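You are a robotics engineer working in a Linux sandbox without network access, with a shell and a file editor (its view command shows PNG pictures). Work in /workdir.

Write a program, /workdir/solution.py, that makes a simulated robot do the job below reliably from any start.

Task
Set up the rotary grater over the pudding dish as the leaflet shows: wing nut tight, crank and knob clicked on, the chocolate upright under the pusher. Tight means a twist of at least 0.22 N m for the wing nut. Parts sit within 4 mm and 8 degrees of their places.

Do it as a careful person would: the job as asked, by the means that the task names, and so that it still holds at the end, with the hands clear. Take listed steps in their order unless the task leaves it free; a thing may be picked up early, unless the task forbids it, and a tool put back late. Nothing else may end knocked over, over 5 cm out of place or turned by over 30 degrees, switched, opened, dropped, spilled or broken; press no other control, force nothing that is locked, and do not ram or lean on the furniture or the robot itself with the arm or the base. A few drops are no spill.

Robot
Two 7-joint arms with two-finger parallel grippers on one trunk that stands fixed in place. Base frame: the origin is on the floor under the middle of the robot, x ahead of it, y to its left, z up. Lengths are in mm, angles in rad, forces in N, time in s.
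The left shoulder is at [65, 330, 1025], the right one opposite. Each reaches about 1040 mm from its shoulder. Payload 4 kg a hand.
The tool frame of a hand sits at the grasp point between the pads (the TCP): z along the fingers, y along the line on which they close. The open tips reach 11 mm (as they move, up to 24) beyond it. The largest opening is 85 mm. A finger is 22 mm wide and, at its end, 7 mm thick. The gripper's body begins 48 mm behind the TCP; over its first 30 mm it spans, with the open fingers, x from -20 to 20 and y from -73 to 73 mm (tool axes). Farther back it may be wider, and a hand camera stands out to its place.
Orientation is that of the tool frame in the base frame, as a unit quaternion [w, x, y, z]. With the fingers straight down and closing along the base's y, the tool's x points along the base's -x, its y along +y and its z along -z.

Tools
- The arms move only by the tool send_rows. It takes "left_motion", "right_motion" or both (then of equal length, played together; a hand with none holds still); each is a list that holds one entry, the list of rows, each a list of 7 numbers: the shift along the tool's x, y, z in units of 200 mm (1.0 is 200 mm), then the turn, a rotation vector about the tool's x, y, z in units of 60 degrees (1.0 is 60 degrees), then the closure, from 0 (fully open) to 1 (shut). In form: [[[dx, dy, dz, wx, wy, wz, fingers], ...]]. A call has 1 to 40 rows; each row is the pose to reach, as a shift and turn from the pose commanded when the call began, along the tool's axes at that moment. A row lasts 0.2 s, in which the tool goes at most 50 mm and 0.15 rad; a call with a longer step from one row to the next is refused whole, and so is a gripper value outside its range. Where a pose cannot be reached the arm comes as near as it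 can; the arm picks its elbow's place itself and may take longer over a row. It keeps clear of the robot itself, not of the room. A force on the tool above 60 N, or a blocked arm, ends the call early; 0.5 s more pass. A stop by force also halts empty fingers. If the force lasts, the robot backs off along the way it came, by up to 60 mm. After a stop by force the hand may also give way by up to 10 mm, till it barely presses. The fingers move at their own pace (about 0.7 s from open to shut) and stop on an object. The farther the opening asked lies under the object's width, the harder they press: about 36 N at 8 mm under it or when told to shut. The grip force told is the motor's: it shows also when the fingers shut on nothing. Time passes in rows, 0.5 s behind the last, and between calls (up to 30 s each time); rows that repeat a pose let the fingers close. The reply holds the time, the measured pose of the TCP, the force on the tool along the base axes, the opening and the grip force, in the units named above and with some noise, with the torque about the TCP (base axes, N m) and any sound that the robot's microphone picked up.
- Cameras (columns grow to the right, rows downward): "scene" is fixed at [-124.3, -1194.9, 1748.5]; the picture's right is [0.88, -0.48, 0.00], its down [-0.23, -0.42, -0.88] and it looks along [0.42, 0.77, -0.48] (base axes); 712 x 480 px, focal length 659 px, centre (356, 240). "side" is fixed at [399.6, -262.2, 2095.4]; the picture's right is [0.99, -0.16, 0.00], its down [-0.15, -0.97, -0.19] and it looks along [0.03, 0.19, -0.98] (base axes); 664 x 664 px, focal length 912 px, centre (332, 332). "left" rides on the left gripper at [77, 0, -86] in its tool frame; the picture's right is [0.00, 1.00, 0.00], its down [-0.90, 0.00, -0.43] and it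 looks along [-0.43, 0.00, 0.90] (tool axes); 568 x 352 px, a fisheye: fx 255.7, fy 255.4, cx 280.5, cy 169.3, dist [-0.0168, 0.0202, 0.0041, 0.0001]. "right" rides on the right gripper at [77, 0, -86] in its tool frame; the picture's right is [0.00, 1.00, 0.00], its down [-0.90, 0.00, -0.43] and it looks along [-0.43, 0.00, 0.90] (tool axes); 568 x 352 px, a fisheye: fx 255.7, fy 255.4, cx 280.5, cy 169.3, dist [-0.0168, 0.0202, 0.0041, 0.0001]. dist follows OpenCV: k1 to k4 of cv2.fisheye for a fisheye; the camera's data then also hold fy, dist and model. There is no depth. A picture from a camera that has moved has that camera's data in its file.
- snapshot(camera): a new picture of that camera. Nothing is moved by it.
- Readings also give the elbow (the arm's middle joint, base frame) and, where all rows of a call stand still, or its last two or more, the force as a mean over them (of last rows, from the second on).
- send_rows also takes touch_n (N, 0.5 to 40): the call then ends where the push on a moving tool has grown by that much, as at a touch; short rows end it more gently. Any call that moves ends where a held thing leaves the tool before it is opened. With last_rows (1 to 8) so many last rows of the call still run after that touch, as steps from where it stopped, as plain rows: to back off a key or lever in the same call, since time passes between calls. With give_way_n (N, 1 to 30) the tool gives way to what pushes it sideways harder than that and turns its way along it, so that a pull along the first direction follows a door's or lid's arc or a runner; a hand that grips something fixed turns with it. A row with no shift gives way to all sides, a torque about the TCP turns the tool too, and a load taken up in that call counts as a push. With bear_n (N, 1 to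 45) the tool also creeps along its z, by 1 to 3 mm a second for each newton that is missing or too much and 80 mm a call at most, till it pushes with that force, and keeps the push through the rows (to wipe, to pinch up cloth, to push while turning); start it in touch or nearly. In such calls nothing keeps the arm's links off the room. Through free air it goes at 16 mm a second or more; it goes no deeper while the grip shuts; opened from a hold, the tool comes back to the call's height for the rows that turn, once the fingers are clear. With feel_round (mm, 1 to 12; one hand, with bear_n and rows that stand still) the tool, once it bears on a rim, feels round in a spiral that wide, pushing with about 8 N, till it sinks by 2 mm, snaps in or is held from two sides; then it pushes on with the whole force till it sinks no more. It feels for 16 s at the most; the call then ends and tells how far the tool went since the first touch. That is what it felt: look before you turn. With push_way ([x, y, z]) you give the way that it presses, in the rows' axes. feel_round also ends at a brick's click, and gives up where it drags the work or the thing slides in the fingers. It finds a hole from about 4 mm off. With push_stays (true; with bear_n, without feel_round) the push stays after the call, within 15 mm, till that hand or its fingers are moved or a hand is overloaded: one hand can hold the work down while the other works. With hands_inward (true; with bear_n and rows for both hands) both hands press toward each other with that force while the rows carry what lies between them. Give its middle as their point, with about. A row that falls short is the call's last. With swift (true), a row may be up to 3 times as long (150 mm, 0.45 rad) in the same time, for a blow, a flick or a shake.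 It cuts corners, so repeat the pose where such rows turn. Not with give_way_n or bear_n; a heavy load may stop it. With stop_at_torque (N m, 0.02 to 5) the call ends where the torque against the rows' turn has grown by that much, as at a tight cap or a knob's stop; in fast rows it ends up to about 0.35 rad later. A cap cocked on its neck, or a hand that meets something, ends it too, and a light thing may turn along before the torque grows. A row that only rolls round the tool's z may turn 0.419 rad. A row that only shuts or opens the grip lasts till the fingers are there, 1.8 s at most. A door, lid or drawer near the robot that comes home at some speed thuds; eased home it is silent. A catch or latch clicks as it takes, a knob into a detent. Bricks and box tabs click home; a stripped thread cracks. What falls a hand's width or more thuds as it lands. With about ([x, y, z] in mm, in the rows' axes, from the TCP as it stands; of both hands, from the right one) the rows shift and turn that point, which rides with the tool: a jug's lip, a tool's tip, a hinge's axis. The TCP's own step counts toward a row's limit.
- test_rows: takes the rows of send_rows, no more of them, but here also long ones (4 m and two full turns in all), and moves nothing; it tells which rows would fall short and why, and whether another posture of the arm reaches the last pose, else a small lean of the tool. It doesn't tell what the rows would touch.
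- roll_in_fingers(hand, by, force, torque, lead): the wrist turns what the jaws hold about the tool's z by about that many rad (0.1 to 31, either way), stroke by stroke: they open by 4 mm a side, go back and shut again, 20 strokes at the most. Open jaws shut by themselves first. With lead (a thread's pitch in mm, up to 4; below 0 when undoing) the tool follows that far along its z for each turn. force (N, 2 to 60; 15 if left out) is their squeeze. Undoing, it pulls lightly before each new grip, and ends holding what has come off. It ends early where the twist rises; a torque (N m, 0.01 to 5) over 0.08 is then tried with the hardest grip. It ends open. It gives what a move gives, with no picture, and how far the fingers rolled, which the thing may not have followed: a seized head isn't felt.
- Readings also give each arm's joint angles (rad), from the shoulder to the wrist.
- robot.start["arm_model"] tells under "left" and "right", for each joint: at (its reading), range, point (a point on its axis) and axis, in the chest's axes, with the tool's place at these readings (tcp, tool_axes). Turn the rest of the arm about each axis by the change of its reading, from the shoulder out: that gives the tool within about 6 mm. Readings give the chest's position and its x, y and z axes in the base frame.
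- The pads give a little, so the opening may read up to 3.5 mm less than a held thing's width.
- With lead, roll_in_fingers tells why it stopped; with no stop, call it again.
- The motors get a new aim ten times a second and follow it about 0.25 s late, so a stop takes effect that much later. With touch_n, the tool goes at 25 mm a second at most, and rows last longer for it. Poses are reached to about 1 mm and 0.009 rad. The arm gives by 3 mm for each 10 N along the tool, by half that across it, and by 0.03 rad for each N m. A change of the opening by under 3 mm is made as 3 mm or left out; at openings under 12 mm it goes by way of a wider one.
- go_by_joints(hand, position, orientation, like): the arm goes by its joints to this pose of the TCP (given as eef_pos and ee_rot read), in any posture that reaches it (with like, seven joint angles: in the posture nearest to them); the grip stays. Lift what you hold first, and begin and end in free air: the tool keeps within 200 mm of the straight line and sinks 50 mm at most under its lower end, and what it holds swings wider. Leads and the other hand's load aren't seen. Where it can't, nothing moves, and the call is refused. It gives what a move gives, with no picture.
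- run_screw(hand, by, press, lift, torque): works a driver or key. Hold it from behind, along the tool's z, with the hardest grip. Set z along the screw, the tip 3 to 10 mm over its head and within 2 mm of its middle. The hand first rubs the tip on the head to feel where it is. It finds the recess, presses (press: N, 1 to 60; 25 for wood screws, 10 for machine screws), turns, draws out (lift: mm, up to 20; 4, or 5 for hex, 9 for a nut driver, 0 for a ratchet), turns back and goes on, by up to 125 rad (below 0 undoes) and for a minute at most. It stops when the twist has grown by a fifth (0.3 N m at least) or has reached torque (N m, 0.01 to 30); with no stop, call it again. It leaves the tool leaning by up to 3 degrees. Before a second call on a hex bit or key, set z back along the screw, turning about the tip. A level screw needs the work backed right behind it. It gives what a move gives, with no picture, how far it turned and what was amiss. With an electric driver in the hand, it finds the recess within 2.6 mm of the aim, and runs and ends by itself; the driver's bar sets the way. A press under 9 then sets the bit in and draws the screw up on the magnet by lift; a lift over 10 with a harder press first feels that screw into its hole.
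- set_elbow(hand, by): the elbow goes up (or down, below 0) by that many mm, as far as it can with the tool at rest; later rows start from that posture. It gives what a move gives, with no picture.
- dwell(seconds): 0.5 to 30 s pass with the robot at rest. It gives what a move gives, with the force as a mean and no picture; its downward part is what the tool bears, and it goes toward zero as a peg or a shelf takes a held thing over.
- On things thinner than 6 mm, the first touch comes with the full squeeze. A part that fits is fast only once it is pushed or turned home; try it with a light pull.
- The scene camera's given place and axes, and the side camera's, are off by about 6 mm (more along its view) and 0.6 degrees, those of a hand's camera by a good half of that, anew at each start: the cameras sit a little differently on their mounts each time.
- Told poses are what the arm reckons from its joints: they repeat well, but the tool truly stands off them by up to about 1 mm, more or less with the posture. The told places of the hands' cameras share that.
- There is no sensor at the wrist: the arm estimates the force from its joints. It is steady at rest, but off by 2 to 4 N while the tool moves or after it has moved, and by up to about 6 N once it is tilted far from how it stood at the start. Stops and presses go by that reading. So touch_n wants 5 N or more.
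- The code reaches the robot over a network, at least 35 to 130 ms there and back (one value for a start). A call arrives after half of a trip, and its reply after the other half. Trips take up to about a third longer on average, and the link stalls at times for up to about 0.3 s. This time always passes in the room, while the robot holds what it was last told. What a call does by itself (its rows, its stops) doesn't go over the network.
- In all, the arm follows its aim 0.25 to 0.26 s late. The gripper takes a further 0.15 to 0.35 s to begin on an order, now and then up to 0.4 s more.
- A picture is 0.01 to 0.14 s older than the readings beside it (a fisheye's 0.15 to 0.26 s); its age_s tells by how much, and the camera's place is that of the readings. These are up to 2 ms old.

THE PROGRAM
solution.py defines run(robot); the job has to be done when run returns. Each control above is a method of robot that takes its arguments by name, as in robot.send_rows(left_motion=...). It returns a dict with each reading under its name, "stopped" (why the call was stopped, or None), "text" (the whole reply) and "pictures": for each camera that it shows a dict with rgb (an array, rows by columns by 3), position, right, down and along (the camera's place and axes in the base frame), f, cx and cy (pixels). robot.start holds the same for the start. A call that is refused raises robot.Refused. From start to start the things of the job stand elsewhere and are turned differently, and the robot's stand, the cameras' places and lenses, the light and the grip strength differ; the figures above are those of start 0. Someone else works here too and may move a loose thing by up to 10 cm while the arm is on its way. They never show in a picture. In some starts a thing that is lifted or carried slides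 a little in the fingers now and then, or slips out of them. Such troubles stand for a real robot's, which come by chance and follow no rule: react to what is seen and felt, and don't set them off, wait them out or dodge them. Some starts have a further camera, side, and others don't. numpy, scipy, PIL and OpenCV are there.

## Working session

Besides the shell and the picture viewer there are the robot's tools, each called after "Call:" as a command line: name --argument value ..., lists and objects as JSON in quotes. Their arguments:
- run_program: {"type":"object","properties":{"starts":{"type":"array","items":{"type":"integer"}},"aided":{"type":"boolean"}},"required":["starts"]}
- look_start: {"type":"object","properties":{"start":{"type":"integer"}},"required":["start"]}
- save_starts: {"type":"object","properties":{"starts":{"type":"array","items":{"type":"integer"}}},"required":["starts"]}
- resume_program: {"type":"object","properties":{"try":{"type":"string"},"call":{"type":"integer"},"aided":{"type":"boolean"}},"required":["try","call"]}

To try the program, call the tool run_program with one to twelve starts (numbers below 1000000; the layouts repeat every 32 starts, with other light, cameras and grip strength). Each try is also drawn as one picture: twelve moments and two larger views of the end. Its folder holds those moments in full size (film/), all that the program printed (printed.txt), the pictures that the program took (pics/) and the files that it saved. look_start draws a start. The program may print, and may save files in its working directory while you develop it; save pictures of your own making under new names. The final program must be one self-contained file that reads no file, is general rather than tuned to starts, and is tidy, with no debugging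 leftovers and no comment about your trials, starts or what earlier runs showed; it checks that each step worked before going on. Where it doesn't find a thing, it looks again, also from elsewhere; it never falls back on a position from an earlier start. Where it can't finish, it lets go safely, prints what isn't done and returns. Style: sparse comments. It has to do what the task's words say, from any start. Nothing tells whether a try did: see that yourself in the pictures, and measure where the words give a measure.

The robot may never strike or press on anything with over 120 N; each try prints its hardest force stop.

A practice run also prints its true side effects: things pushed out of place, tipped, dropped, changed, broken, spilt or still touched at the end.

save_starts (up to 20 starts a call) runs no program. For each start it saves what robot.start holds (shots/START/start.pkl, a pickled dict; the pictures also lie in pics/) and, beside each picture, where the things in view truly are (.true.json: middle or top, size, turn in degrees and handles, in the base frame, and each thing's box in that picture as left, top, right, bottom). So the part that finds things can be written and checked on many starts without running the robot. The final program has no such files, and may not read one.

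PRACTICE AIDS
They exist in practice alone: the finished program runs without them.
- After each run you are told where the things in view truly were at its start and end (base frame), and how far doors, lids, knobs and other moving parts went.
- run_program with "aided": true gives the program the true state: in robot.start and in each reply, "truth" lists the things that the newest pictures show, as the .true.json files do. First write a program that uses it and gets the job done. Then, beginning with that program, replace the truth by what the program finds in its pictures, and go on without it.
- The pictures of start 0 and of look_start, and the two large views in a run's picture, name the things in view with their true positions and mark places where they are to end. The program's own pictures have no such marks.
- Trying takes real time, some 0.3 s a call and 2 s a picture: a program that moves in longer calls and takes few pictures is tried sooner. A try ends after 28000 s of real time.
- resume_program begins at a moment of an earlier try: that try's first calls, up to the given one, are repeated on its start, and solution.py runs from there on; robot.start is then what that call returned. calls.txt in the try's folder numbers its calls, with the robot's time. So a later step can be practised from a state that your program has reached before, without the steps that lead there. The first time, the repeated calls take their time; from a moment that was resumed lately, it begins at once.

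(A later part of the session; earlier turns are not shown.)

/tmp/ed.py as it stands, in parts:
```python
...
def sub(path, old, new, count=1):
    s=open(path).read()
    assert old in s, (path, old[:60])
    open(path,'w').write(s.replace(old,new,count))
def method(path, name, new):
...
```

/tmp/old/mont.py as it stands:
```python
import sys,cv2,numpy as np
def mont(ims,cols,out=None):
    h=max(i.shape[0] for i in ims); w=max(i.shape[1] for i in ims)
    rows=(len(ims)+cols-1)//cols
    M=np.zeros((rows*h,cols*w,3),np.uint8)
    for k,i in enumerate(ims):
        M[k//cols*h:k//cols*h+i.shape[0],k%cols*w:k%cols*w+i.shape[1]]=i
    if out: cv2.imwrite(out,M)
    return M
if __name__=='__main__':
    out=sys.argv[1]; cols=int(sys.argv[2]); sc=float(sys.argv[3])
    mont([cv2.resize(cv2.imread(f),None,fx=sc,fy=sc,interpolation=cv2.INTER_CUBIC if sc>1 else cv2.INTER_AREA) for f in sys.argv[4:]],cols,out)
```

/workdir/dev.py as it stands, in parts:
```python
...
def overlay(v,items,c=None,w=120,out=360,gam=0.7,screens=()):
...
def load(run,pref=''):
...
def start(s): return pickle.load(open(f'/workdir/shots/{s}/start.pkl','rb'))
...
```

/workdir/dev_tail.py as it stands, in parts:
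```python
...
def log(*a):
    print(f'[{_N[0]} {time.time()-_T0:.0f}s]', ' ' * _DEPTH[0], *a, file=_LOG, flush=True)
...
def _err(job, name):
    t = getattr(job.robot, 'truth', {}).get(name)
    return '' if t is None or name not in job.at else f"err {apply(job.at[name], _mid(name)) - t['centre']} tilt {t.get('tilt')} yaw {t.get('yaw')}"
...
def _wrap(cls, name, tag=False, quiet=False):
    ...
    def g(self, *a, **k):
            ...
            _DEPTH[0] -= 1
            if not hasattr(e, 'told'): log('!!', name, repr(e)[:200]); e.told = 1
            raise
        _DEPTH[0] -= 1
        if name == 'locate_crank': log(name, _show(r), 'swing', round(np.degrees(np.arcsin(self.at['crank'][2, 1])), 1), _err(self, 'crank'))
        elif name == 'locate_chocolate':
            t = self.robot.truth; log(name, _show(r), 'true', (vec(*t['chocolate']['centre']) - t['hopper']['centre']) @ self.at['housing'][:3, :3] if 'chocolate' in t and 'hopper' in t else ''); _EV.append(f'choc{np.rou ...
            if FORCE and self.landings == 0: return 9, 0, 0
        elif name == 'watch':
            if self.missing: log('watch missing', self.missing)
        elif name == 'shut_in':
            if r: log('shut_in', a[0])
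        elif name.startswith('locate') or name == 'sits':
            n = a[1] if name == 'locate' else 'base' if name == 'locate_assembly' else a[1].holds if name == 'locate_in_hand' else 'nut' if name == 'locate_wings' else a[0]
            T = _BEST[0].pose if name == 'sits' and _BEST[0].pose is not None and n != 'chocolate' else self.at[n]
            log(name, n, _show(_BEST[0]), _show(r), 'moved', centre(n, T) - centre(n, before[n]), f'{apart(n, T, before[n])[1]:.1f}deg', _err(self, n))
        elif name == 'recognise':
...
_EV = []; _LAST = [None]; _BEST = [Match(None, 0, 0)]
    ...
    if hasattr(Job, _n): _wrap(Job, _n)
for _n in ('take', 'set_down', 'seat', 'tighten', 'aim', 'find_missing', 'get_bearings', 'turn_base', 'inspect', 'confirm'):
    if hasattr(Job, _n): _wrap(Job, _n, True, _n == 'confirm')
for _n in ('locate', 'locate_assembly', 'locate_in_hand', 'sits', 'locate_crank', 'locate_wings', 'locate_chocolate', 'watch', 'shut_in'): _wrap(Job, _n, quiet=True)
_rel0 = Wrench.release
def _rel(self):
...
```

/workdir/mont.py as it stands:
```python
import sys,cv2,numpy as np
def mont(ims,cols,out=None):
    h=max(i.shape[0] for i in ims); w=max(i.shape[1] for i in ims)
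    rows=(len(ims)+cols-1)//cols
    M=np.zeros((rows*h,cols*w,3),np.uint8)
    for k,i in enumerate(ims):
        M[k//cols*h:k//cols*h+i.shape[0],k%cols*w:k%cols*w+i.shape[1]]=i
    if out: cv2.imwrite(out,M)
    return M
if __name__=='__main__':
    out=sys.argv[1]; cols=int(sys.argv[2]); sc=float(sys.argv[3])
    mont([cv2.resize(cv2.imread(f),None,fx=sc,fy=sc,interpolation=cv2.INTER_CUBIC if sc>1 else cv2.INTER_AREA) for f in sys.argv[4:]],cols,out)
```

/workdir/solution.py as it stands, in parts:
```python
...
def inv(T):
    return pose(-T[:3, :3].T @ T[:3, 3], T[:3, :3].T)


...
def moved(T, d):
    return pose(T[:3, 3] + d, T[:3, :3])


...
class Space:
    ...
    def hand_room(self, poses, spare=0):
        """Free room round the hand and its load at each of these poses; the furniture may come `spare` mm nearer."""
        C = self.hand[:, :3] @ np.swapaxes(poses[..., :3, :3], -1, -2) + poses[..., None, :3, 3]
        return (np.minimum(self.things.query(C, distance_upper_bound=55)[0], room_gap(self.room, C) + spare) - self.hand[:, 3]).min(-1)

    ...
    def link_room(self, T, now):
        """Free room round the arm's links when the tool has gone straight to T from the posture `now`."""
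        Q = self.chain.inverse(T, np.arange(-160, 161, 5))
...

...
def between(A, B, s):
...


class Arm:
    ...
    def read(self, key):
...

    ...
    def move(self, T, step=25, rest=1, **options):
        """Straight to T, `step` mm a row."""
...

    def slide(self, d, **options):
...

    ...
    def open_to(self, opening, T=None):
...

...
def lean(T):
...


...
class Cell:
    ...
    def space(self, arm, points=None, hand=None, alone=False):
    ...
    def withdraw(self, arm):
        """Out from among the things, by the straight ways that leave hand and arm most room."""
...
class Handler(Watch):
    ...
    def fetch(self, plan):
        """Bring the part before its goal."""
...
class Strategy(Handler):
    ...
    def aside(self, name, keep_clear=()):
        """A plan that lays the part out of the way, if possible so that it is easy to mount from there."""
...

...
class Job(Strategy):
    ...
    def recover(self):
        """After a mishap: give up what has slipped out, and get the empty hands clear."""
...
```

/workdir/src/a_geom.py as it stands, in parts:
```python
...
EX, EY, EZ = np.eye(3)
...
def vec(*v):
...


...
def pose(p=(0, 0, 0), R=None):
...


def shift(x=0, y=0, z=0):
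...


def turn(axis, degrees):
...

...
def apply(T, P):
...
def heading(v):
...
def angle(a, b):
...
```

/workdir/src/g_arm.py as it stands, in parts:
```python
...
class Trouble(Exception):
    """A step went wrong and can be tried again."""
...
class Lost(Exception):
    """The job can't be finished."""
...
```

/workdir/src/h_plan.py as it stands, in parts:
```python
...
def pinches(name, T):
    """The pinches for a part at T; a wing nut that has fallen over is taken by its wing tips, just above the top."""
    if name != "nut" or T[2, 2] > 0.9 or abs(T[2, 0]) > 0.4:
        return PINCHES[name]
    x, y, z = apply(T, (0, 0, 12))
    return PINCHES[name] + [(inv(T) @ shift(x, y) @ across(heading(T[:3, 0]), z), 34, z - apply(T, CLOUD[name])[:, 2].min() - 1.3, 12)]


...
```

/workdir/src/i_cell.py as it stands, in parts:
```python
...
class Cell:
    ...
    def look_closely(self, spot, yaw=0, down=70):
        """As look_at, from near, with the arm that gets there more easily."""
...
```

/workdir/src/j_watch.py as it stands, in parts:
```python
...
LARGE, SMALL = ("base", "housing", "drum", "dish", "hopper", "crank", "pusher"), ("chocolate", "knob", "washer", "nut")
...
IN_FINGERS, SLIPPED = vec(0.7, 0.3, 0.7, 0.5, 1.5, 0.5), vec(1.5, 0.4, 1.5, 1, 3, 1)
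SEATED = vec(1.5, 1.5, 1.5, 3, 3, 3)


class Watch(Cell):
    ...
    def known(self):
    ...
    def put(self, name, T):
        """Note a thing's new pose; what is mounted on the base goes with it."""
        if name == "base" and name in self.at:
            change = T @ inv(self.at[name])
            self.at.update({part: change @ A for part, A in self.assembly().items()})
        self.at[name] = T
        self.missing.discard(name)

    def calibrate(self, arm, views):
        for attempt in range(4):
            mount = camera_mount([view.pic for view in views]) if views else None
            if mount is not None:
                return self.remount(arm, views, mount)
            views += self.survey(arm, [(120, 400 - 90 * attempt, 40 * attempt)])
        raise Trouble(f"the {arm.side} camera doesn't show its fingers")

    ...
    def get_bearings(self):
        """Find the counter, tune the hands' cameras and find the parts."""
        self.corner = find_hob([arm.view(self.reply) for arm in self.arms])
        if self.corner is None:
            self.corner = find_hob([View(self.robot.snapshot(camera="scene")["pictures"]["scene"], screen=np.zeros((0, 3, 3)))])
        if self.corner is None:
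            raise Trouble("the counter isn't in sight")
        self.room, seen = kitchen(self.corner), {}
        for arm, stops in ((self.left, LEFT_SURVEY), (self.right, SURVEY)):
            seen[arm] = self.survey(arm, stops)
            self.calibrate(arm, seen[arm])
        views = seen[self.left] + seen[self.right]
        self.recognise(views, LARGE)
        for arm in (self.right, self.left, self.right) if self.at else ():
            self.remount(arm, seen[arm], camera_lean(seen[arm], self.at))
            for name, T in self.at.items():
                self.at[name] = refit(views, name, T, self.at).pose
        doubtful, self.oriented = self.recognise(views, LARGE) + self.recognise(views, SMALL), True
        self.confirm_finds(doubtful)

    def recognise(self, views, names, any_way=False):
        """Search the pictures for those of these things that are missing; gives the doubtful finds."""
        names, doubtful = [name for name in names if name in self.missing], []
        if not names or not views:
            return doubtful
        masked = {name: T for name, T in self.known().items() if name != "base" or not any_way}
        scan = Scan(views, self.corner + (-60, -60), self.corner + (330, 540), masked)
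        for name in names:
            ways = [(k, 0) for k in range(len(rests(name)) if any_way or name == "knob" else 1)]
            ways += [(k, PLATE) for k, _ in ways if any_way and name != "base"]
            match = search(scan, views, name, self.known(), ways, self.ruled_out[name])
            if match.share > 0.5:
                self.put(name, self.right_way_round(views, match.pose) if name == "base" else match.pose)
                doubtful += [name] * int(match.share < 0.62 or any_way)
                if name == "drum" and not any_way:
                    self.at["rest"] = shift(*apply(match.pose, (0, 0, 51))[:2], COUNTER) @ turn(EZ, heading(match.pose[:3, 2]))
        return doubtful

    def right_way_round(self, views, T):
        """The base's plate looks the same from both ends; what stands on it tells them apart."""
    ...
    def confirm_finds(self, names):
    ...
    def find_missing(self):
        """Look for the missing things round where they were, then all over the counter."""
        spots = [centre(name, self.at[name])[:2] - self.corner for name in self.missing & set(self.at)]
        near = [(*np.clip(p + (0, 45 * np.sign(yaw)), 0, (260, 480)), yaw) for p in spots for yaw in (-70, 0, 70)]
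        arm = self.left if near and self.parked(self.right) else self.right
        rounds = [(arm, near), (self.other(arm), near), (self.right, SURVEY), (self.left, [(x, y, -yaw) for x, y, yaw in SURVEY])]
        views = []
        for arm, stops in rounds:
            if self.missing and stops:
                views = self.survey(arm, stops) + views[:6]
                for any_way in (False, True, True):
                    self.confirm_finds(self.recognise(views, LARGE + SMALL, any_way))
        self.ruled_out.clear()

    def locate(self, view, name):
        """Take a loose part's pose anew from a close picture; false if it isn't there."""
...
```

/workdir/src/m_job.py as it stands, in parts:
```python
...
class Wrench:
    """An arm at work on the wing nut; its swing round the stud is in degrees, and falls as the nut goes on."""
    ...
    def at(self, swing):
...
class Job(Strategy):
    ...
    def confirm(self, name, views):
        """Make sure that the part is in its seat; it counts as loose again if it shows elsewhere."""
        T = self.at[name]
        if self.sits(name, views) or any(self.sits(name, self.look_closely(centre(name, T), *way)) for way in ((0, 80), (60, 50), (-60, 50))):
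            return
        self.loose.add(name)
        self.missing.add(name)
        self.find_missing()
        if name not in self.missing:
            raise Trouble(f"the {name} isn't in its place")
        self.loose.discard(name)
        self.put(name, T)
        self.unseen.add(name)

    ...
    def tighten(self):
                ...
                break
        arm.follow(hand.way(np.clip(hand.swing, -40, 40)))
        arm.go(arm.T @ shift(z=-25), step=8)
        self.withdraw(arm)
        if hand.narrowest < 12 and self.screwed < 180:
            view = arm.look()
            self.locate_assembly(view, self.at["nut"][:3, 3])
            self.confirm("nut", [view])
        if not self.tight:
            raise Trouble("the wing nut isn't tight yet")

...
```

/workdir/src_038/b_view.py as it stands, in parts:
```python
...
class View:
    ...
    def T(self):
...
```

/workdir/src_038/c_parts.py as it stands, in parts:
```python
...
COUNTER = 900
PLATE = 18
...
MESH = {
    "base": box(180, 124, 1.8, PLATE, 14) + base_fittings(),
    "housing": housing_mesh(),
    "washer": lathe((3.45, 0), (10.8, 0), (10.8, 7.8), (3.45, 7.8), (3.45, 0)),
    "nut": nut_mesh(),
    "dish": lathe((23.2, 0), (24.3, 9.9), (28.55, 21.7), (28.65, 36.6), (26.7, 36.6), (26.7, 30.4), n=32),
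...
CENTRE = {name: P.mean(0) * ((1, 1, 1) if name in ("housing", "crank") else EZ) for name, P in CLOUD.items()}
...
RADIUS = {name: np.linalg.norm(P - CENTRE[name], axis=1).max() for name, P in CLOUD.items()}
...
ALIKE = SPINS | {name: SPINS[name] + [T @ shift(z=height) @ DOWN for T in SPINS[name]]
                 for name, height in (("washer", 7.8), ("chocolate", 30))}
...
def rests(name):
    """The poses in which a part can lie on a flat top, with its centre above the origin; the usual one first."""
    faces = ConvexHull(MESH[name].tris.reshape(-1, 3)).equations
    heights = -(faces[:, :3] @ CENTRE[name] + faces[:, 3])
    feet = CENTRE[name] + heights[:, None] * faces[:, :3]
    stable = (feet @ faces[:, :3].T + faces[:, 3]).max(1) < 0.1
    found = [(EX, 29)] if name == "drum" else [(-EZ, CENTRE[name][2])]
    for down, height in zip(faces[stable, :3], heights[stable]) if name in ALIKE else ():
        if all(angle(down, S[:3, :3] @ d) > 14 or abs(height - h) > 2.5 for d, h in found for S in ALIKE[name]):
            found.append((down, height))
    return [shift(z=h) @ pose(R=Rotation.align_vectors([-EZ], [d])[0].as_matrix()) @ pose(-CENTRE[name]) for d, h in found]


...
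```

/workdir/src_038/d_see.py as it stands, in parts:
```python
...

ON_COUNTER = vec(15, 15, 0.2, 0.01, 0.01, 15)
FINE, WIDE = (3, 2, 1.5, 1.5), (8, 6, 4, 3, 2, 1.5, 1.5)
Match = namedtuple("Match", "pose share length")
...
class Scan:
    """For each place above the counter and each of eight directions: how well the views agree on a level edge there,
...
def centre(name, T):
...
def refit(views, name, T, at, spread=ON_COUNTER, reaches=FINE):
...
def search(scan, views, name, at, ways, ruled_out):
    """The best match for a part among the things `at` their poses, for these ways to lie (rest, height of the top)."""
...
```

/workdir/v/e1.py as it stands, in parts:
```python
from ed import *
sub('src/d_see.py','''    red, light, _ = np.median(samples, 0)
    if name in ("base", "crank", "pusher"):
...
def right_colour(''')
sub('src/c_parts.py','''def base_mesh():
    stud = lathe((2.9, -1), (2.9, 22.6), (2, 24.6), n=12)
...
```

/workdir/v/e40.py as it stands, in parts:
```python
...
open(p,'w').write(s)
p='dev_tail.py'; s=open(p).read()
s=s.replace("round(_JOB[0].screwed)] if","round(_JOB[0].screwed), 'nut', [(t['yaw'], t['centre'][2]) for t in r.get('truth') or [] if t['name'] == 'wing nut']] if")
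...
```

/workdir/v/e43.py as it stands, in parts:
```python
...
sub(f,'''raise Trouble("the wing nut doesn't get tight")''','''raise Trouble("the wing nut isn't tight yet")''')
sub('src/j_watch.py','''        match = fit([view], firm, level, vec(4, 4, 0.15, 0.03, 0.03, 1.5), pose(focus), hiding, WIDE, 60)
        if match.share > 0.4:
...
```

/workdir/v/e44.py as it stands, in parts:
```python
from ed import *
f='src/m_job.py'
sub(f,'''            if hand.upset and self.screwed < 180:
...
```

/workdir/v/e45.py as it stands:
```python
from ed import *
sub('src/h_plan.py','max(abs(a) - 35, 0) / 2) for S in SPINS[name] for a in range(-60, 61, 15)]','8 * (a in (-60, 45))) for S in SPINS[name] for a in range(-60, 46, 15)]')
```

View /workdir/v/o.png

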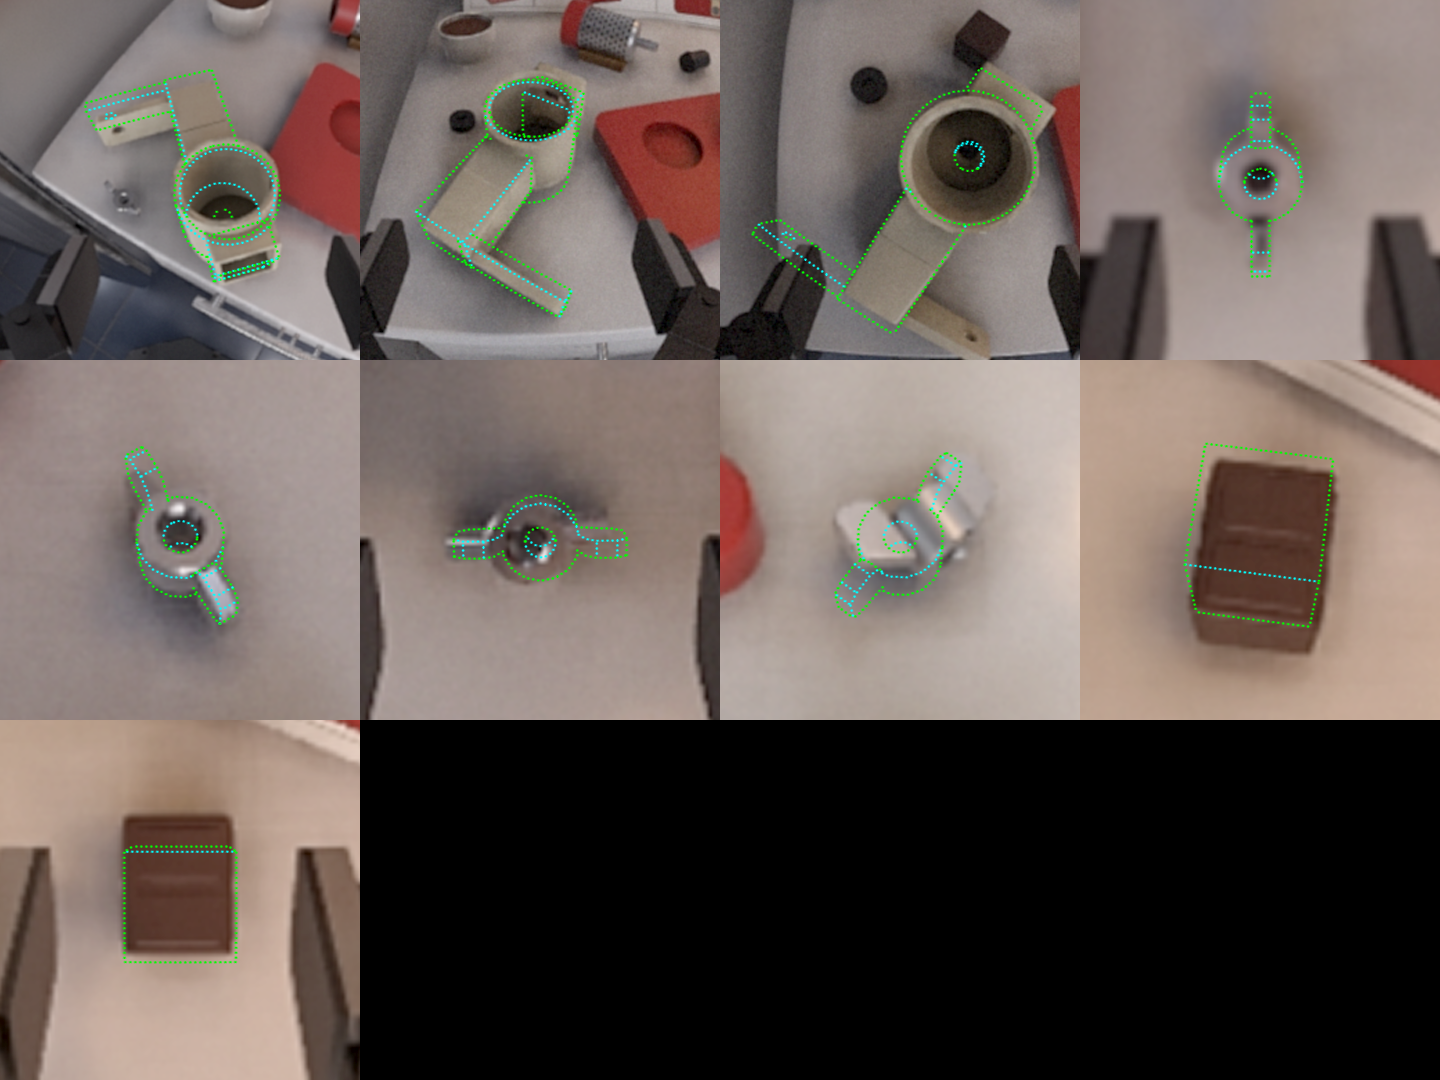

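```bash
cd /workdir && cp -r src src_040 && cat > v/r2.py <<'E'
from dev import *
for name in ('housing','nut','crank','pusher','hopper','dish','knob','drum'):
    H=ConvexHull(MESH[name].tris.reshape(-1, 3)); faces=H.equations
    heights = -(faces[:, :3] @ CENTRE[name] + faces[:, 3])
    feet = CENTRE[name] + heights[:, None] * faces[:, :3]
    out=(feet @ faces[:, :3].T + faces[:, 3]).max(1)
    P=H.points[H.simplices]; area=np.linalg.norm(np.cross(P[:,1]-P[:,0],P[:,2]-P[:,0]),axis=1)/2
    D={}
    for f,h,o,a in zip(faces,heights,out,area):
        k=tuple(np.round(f[:3],2)+0); D.setdefault(k,[h,o,0])[2]+=a
    print(name)
    seen=[]
    for k,(h,o,a) in sorted(D.items(),key=lambda e:-e[1][2]):
        if o<2.5 and all(angle(np.array(k),S[:3,:3]@np.array(d))>6 for d in seen for S in ALIKE[name]) and len(seen)<10:
            seen.append(k); print('  ',np.array(k),round(h,1),round(o,2),round(a))
E
./py v/r2.py
```

```text
housing
   [ 0.   -0.91  0.4 ] 36.2 0.0 4558
   [ 0.    0.99 -0.14] 29.7 0.0 3968
   [ 0.  0. -1.] 70.4 0.0 2710
   [-1.  0.  0.] 31.5 0.0 2482
   [1. 0. 0.] 29.7 0.0 2482
   [ 0.97 -0.04 -0.26] 31.0 0.15 1788
   [-0.98 -0.04 -0.18] 32.5 0.48 1758
   [0. 0. 1.] 59.3 0.0 1422
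   [ 0.28 -0.88  0.38] 38.8 1.07 1007
   [-0.4  -0.84  0.35] 41.7 1.91 690
nut
   [ 0.  0. -1.] 7.3 0.0 196
   [-0.38  0.93  0.  ] 8.0 0.01 151
   [0.38 0.93 0.  ] 8.0 0.01 151
   [0.   0.76 0.65] 8.7 -0.0 146
   [0. 0. 1.] 11.4 0.0 102
   [-0.2  -0.98  0.  ] 7.8 -0.0 35
   [ 0.2  -0.98  0.  ] 7.8 -0.0 35
   [1. 0. 0.] 17.0 0.49 30
   [-0.27  0.92  0.27] 8.7 0.53 21
   [0.27 0.92 0.27] 8.7 0.53 21
crank
   [ 0.  0. -1.] 9.2 0.0 1410
   [ 0.08 -1.    0.  ] 10.7 0.0 656
   [0.08 1.   0.  ] 10.5 0.0 656
   [ 0.12 -0.98  0.17] 11.2 0.34 628
   [0.12 0.98 0.17] 11.0 0.35 628
   [-0.17  0.02  0.99] 15.9 -0.0 86
   [ 0.02 -0.87  0.49] 14.4 2.34 75
   [0.02 0.87 0.49] 14.3 2.38 75
   [-0.16  0.13  0.98] 16.1 0.1 71
   [-0.16 -0.13  0.98] 16.1 0.12 71
pusher
   [0. 1. 0.] 13.1 0.0 1120
   [1. 0. 0.] 15.6 0.0 943
   [ 0.  0. -1.] 27.2 0.0 815
   [0. 0. 1.] 28.8 0.0 263
   [-0.99  0.    0.17] 16.8 1.0 226
   [-0.72  0.55  0.41] 22.1 0.48 31
   [0.72 0.55 0.41] 22.1 0.48 31
   [ 0.96 -0.13  0.26] 18.8 2.46 29
   [-0.96 -0.13  0.26] 18.8 2.46 29
hopper
   [ 0.  0. -1.] 20.5 0.0 1983
   [0. 0. 1.] 19.8 0.0 1983
   [0. 1. 0.] 21.0 0.0 1898
   [-1.  0.  0.] 23.6 0.0 1697
dish
   [0. 0. 1.] 17.0 0.0 2562
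   [ 0.  0. -1.] 19.6 0.0 1680
   [ 0.97 -0.1  -0.24] 27.1 0.0 113
   [ 0.28 -0.93 -0.24] 27.1 0.0 113
   [ 1.   -0.1  -0.01] 28.4 0.54 84
   [ 0.29 -0.96 -0.01] 28.4 0.54 84
knob
   [0. 0. 1.] 17.3 0.0 359
   [ 0.  0. -1.] 17.4 0.0 342
   [ 0.99 -0.13 -0.06] 11.4 -0.0 87
drum
   [0. 0. 1.] 35.5 0.0 2143
   [ 0.99 -0.1  -0.07] 24.8 0.0 253
   [ 0.29 -0.95 -0.07] 24.8 0.0 253
   [ 0.  0. -1.] 60.5 0.0 65
```

```bash
cd /workdir && cat > v/e41.py <<'E'
from ed import *
sub('src/c_parts.py','''    faces = ConvexHull(MESH[name].tris.reshape(-1, 3)).equations
''','''    hull = ConvexHull(MESH[name].tris.reshape(-1, 3))
    a, b, c = hull.points[hull.simplices.T]
    faces = hull.equations[np.argsort(-np.linalg.norm(np.cross(b - a, c - a), axis=1), kind="stable")]
''')
sub('src/c_parts.py','.max(1) < 0.1','.max(1) < 0.2')
sub('src/h_plan.py','abs(T[2, 0]) > 0.4:','abs(T[2, 0]) > 0.5:')
sub('src/d_see.py','''ON_COUNTER = vec(15, 15, 0.2, 0.01, 0.01, 15)
''','''ON_COUNTER, TUMBLED = vec(15, 15, 0.2, 0.01, 0.01, 15), vec(5, 5, 2, 8, 8, 8)
''')
open('src/d_see.py','a').write('''

def how_it_lies(views, name, spot, at):
    """The best match for a part near the spot, whichever way it may have fallen."""
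    reach = RADIUS[name] + 25
    scan = Scan(views, spot - reach, spot + reach, {k: T for k, T in at.items() if k != "base"})
    matches = [Match(None, 0, 0)]
    for k, height in product(range(len(rests(name))), (0, PLATE)):
        match = search(scan, views, name, at, [(k, height)], [])
        if match.pose is not None:
            leaning = refit(views, name, match.pose, at, TUMBLED, WIDE[1:])
            matches += [match._replace(share=match.share - 0.03 * (k > 0)), leaning._replace(share=leaning.share - 0.1)]
    return max(matches, key=share)
''')
E
cat ed.py; ./py v/e41.py; cat > v/r3.py <<'E'
from dev import *
import time
for n in ALIKE:
    print(n, [(np.round(-r[2,:3],2).tolist(), round(float(centre(n,r)[2]),1)) for r in rests(n)])
ims=[]
for run,name,tags in (('40:22','housing',['find_missing_@75']),('40:29','housing',['find_missing_@80','find_missing_@87']),('40:12','nut',['find_missing_@97']),('40:17','nut',['find_missing_@194']),('40:5','chocolate',['find_missing_@497','take_chocolate@502'])):
    L=load(run)
    V=[(s,v) for s,v in L if any(s['tag'].startswith(t) for t in tags)]
    s=V[0][0]; at=dict(s['state']['at']); T=at.pop(name); views=[v for _,v in V]
    t=time.time(); m=how_it_lies(views,name,centre(name,T),at)
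    print(run,m.share,m.pose[2,:3],centre(name,m.pose),time.time()-t)
    ims+=[overlay(v,[(MESH[name],m.pose)],w=260 if name=='housing' else 100,out=300) for v in views]
cv2.imwrite('v/o.png',mont(ims,4))
E
./py v/r3.py
```

```text
import re
def sub(path, old, new, count=1):
    s=open(path).read()
    assert old in s, (path, old[:60])
    open(path,'w').write(s.replace(old,new,count))
def method(path, name, new):
    s=open(path).read()
    m=re.search(r'^( *)def '+name+r'\(.*?(?=\n\n+(?:\1| {0,4})(?:def |class |@|#|[A-Z_]+ ?[,=])|\Z)', s, re.S|re.M)
    i=m.start(); ind=m.group(1)
    lines=s[i:].split('\n'); k=1
    while k<len(lines) and (not lines[k].strip() or lines[k].startswith(ind+' ')): k+=1
    while not lines[k-1].strip(): k-=1
    open(path,'w').write(s[:i]+new.strip('\n')+'\n'+'\n'.join(lines[k:]))
housing [([-0.0, -0.0, -1.0], 70.4), ([-0.0, -0.91, 0.4], 36.2), ([-0.0, 0.99, -0.14], 29.7), ([0.97, -0.04, -0.26], 31.0), ([0.0, -0.0, 1.0], 59.3), ([-1.0, -0.0, -0.0], 31.5), ([1.0, -0.0, -0.0], 29.7)]
washer [([-0.0, -0.0, -1.0], 3.9), ([0.99, -0.13, 0.0], 10.7)]
nut [([-0.0, -0.0, -1.0], 7.3), ([-0.0, 0.76, 0.65], 8.7), ([-0.38, 0.93, 0.0], 8.0), ([0.38, 0.93, -0.0], 8.0), ([0.0, -0.0, 1.0], 11.4), ([-0.61, -0.41, -0.68], 10.7), ([-0.61, 0.41, -0.68], 10.7)]
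dish [([-0.0, -0.0, -1.0], 19.6), ([0.0, -0.0, 1.0], 17.0), ([0.97, -0.1, -0.24], 27.1)]
drum [([1.0, -0.0, -0.0], 29.0), ([0.99, -0.1, -0.07], 24.8), ([0.0, -0.0, 1.0], 35.5), ([-0.0, -0.0, -1.0], 60.5)]
crank [([-0.0, -0.0, -1.0], 9.2), ([0.08, -1.0, -0.0], 10.7), ([0.08, 1.0, -0.0], 10.5), ([-0.17, 0.02, 0.99], 15.9), ([0.99, -0.0, 0.16], 38.3), ([-0.14, 0.33, 0.94], 16.6), ([-0.11, -0.43, 0.9], 16.8)]
knob [([-0.0, -0.0, -1.0], 17.4), ([0.99, -0.13, -0.06], 11.4), ([-0.0, -0.0, 1.0], 17.3)]
hopper [([-0.0, -0.0, -1.0], 20.5), ([0.0, -0.0, 1.0], 19.8), ([-0.0, 1.0, -0.0], 21.1), ([-1.0, -0.0, -0.0], 23.6)]
chocolate [([-0.0, -0.0, -1.0], 15.0), ([-0.0, 1.0, -0.0], 11.2)]
pusher [([-0.0, -0.0, -1.0], 27.2), ([-0.0, 1.0, -0.0], 13.1), ([1.0, -0.0, -0.0], 15.6), ([0.0, -0.0, 1.0], 28.8)]
40:22 0.6250230165177364 [-0.97  0.04  0.26] [404.19 130.14 931.01] 25.244720458984375
40:29 0.6396132252027446 [-0.97  0.06  0.23] [454.65  54.47 930.76] 21.11122989654541
40:12 0.5419844357976653 [-0.  0. -1.] [623.04  59.19 911.4 ] 2.9342901706695557
40:17 0.6316102683780629 [-0.38 -0.93  0.  ] [ 605.85 -164.69  908.  ] 5.2334747314453125
40:5 0.8239325842696629 [ 0. -1. -0.] [678.14  35.94 911.19] 1.366711139678955
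```

View /workdir/v/o.png

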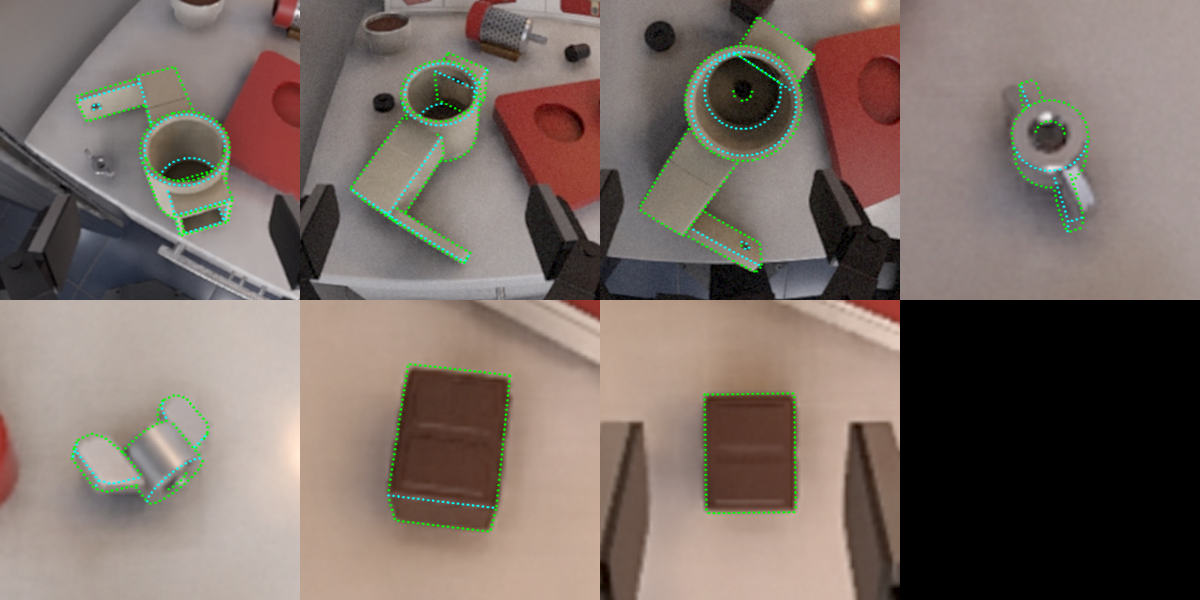

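```bash
cd /workdir && cat > v/e42.py <<'E'
from ed import *
J='src/j_watch.py'
sub(J,'''SEATED = vec(1.5, 1.5, 1.5, 3, 3, 3)
''','''SEATED = vec(1.5, 1.5, 1.5, 3, 3, 3)
THREE_SIDES = ((0, 80), (60, 50), (-60, 50))
''')
sub(J,'''        doubtful, self.oriented = self.recognise(views, LARGE) + self.recognise(views, SMALL), True
        self.confirm_finds(doubtful)
''','''        doubtful += self.recognise(views, LARGE) + self.recognise(views, SMALL)
''') if 0 else None
sub(J,'''        doubtful, self.oriented = self.recognise(views, LARGE) + self.recognise(views, SMALL), True
        self.confirm_finds(doubtful)
''','''        finds, self.oriented = self.recognise(views, LARGE) | self.recognise(views, SMALL), True
        for name in finds:
            if finds[name] < 0.62:
                self.check_find(name)
''')
method(J,'recognise','''
    def recognise(self, views, names, any_way=False):
        """Search the pictures for those of these things that are missing; gives how well each find matches."""
        names, finds = [name for name in names if name in self.missing], {}
        if not names or not views:
            return finds
        masked = {name: T for name, T in self.known().items() if name != "base" or not any_way}
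        scan = Scan(views, self.corner + (-60, -60), self.corner + (330, 540), masked)
        for name in names:
            ways = [(k, 0) for k in range(len(rests(name)) if any_way or name == "knob" else 1)]
            ways += [(k, PLATE) for k, _ in ways if any_way and name != "base"]
            match = search(scan, views, name, self.known(), ways, self.ruled_out[name])
            if match.share > 0.5:
                self.put(name, self.right_way_round(views, match.pose) if name == "base" else match.pose)
                finds[name] = match.share
        return finds
''')
sub(J,'''        self.at[name] = T
        self.missing.discard(name)
''','''        if name == "drum" and name in self.missing and abs(centre(name, T)[2] - COUNTER - 29) < 1:
            self.at["rest"] = shift(*apply(T, (0, 0, 51))[:2], COUNTER) @ turn(EZ, heading(T[:3, 2]))
        self.at[name] = T
        self.missing.discard(name)
''')
method(J,'confirm_finds','''
    def check_find(self, name):
        views = self.look_closely(centre(name, self.at[name]))
        if views and not self.locate(views[0], name):
            self.ruled_out[name].append(self.at[name])

    def examine(self, name):
        """See from three sides whether a part is where it was found, and how it lies."""
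        self.missing.add(name)
        spot = centre(name, self.at[name])
        views = [view for side in THREE_SIDES for view in self.look_closely(spot, *side)]
        match = how_it_lies(views, name, spot, self.known()) if views else Match(self.at[name], 1, 0)
        if match.share > 0.45:
            self.put(name, match.pose)
        else:
            self.ruled_out[name].append(self.at[name])
''')
sub(J,'''                    self.confirm_finds(self.recognise(views, LARGE + SMALL, any_way))
''','''                    for name in self.recognise(views, LARGE + SMALL, any_way):
                        self.check_find(name) if name == "base" else self.examine(name)
''')
sub('src/m_job.py','for way in ((0, 80), (60, 50), (-60, 50))):','for side in THREE_SIDES):')
sub('src/m_job.py','centre(name, T), *way))','centre(name, T), *side))')
sub('src/m_job.py','''        if not self.tight:
            raise Trouble("the wing nut isn't tight yet")''','''        if not self.tight:
            raise Trouble("the wing nut isn't tight yet") if self.screwed < 15 * 360 else Lost("the wing nut's thread doesn't take")''')
sub('dev_tail.py',"for _n in ('take', 'set_down',","for _n in ('examine', 'take', 'set_down',")
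sub('dev_tail.py',"        elif name == 'watch':","""        elif name == 'examine':
            log('   examined', a[0], 'missing' if a[0] in self.missing else '', centre(a[0], self.at[a[0]]), np.round(self.at[a[0]][2, :3], 2).tolist(), _err(self, a[0]), _WAYS)
        elif name == 'watch':""")
sub('dev_tail.py',"_rel0 = Wrench.release","""_WAYS = []; _search0 = search; _lies0 = how_it_lies
def search(scan, views, name, at, ways, ruled_out):
    m = _search0(scan, views, name, at, ways, ruled_out)
    if len(ways) == 1 and m.pose is not None: _WAYS.append((*ways[0], round(float(m.share), 2)))
    return m
def how_it_lies(*a):
    _WAYS.clear(); m = _lies0(*a); _WAYS.append(round(float(m.share), 2)); return m
_rel0 = Wrench.release""")
E
./py v/e42.py && grep -n "rest" src/j_watch.py src/k_handle.py src/l_next.py src/m_job.py | grep '"rest"'; cat dry.py | head -60
```

```text
src/j_watch.py:21:        return {name: T for name, T in self.at.items() if name not in self.loose and name != "rest"}
src/j_watch.py:36:            self.at["rest"] = shift(*apply(T, (0, 0, 51))[:2], COUNTER) @ turn(EZ, heading(T[:3, 2]))
# dry run of the job on truth with a kinematic robot:  dry.py START ...
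from simw import *
import traceback, os
class Refused(Exception): pass
class Fake:
    Refused=Refused
    def __init__(s,k): s.start=start(k); s.k=k
def dry(k,verbose=False):
    out=[]; t0=time.time(); N=[0]; warn=[]
    class J(Job):
        def get_bearings(s):
            s.corner=vec(396,-312)+stand(k); s.room=kitchen(s.corner); s.at=true_poses(truth(k)); s.reply=dict(s.reply); s.oriented=True; s.missing=set()
            for a in s.arms:
                Q,c=s.space(a,alone=True).postures(pose((150,300*(1 if a is s.left else -1),1150))@turn(EZ,90*(1 if a is s.left else -1))@DOWN); s.setq(a,Q[(c+2*np.linalg.norm(Q-a.q,axis=1)).argmin()])
        def setq(s,a,q,T=None):
            T=a.chain.forward(q)[2][0] if T is None else T
            s.reply[a.side+'_joint angles']=q; s.reply[a.side+'_eef_pos']=T[:3,3]; s.reply[a.side+'_ee_rot']=quaternion(T)
        def call(s,name,**g):
            N[0]+=1; s.reply=dict(s.reply,stopped=None,text='')
            if name=='go_by_joints':
                a=getattr(s,g['hand']); s.setq(a,np.array(g['like']),read_pose({'x_ee_rot':g['orientation'],'x_eef_pos':g['position']},'x'))
            if name=='send_rows':
                for a in s.arms:
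                    rows=g.get(a.side+'_motion')
                    if not rows: continue
                    assert len(rows[0])<=40, 'too many rows'
                    T0=prev=a.T
                    for i,r in enumerate(rows[0]):
                        T=T0@pose(200*vec(*r[:3]),rot(np.radians(60)*vec(*r[3:6]))); far,tu=gap(prev,T); prev=T
                        assert far<50 and tu<8.59,('row too long',far,tu)
                        if i%3 and i<len(rows[0])-1 or far+tu<1e-6 and gap(a.T,T)[0]<1e-3: continue
                        Q=a.chain.inverse(T,np.arange(-170,171,5)); Q=Q[a.chain.slack(Q)>0] if len(Q) else Q
                        d=np.linalg.norm(Q-a.q,axis=1) if len(Q) else np.array([9])
                        if d.min()>1.3: warn.append(f'jump{d.min():.1f}@{out[-1][:12] if out else ""}')
                        s.setq(a,Q[d.argmin()] if len(Q) else a.q,T)
                    s.reply[a.side+'_opening']=max(85*(1-a.closure),s.expect if a.closure>0.99 else 0)
                if len([1 for a in s.arms if a.side+'_motion' in g])==2: s.snapped=True
            for a in s.arms:
                if a.holds: s.at[a.holds]=a.T@a.held
            return s.reply
        def take(s,p): s.expect=p.width; super().take(p)
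        def turn_base(s): s.expect=22; out.append('TURN'); super().turn_base()
        def tighten(s):
            if os.environ.get("NUT"): raise Lost("stop")
            arm,tilt,q=s.nut_postures(); s.park(s.other(arm)); arm.open_to(46); s.travel(arm,wrench(s.at['base'],0,tilt)@shift(z=-45),q)
            for w in (0,30,58,30,0,-30,-58,-40): arm.go(wrench(s.at['base'],w,tilt))
            arm.go(arm.T@shift(z=-25)); s.withdraw(arm); s.tight=True; s.at['nut']=s.at['nut']@shift(z=-6); out.append(f'tight{arm.side[0].upper()}{tilt}')
        def locate(s,*a): return True
        def locate_assembly(s,*a): s.missing.discard('base')
        def locate_in_hand(s,*a): return 1
        def watch(s,*a): pass
        def locate_crank(s,*a): pass
        def confirm(s,*a): pass
        def check_landing(s,*a): pass
        def inspect(s,*a): return False
        def seat(s,p): out.append(show(p) if p.cost>30 else p.name[:3]+p.arm.side[0].upper()); super().seat(p)
        def set_down(s,p): out.append(f'**LAY {show(p)} up{p.goal.pose[2,:3].round(1)}**'); super().set_down(p)
        def recover(s): out.append('TROUBLE'); super().recover()
        def next_move(s,n):
            t=time.time(); r=super().next_move(n)
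```

```bash
cd /workdir && cat > v/e43.py <<'E'
from ed import *
J='src/j_watch.py'
sub(J,'''        if name == "drum" and name in self.missing and abs(centre(name, T)[2] - COUNTER - 29) < 1:
            self.at["rest"] = shift(*apply(T, (0, 0, 51))[:2], COUNTER) @ turn(EZ, heading(T[:3, 2]))
''','')
sub(J,'''                finds[name] = match.share
''','''                finds[name] = match.share
                if name == "drum" and "rest" not in self.at:
                    self.note_rest()
''')
sub(J,'''    def calibrate(self, arm, views):''','''    def note_rest(self):
        """The drum's rest is under the drum, if that lies so high."""
        T = self.at["drum"]
        if abs(centre("drum", T)[2] - COUNTER - 29) < 1:
            self.at["rest"] = shift(*apply(T, (0, 0, 51))[:2], COUNTER) @ turn(EZ, heading(T[:3, 2]))

    def calibrate(self, arm, views):''')
sub(J,'''        if match.share > 0.45:
            self.put(name, match.pose)
        else:
            self.ruled_out[name].append(self.at[name])
''','''        if match.share < 0.45:
            return self.ruled_out[name].append(self.at[name])
        self.put(name, match.pose)
        if name == "drum":
            self.note_rest()
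''')
E
./py v/e43.py
cat > exp_look.py <<'E'

# dev only: examine every upright part once, then let small parts fall in turn and examine them
CAP = 3000
def _do(self):
    self.get_bearings()
    rng = np.random.default_rng(int(self.robot.start['pictures']['scene']['rgb'].sum()))
    for name in ('nut', 'washer', 'chocolate', 'knob', 'crank', 'pusher', 'hopper', 'dish', 'drum'):
        if name in ('nut', 'chocolate', 'knob') or rng.random() < 0.4:
            self.examine(name)
    for name in ('nut', 'nut', 'chocolate', 'crank', 'nut', 'washer', 'pusher', 'nut'):
        try:
            _TROUBLES[0] = 0
            if self.missing: break
            plan = self.aside(name)
            if plan is None:
                log('NOPLAN', name, np.round(self.at[name][2, :3], 2).tolist()); _EV.append('NOPLAN:' + name); continue
            self.fetch(plan); arm = plan.arm
            c = pose(centre(name, self.at[name])); space = self.space(arm)
            for _ in range(40):
                a = rng.random() * 2 * np.pi
                T = shift(z=20) @ c @ turn(vec(np.cos(a), np.sin(a), 0), rng.choice([55, 65, 75])) @ inv(c) @ arm.T
                if all(space.hand_room(between(moved(arm.T, 20 * EZ), T, s)) > 6 for s in (0.5, 1)) and space.link_room(T, arm.q) > 15 and lean(T) < 75:
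                    arm.slide(20 * EZ); arm.move(T); break
            w = arm.opening; log('DROP', name); _EV.append('DROP:' + name)
            arm.holds = None; arm.open_to(min(85, w + 15)); self.missing.add(name); self.withdraw(arm)
        except Trouble as e:
            log('TROUBLE', e); _EV.append('T:' + str(e)); self.recover()
        self.find_missing()
Job.do = _do
E
./mk.sh; cat exp_look.py >> solution.py; ./py -c "import ast;ast.parse(open('solution.py').read())"
```

```text
(no output)
```

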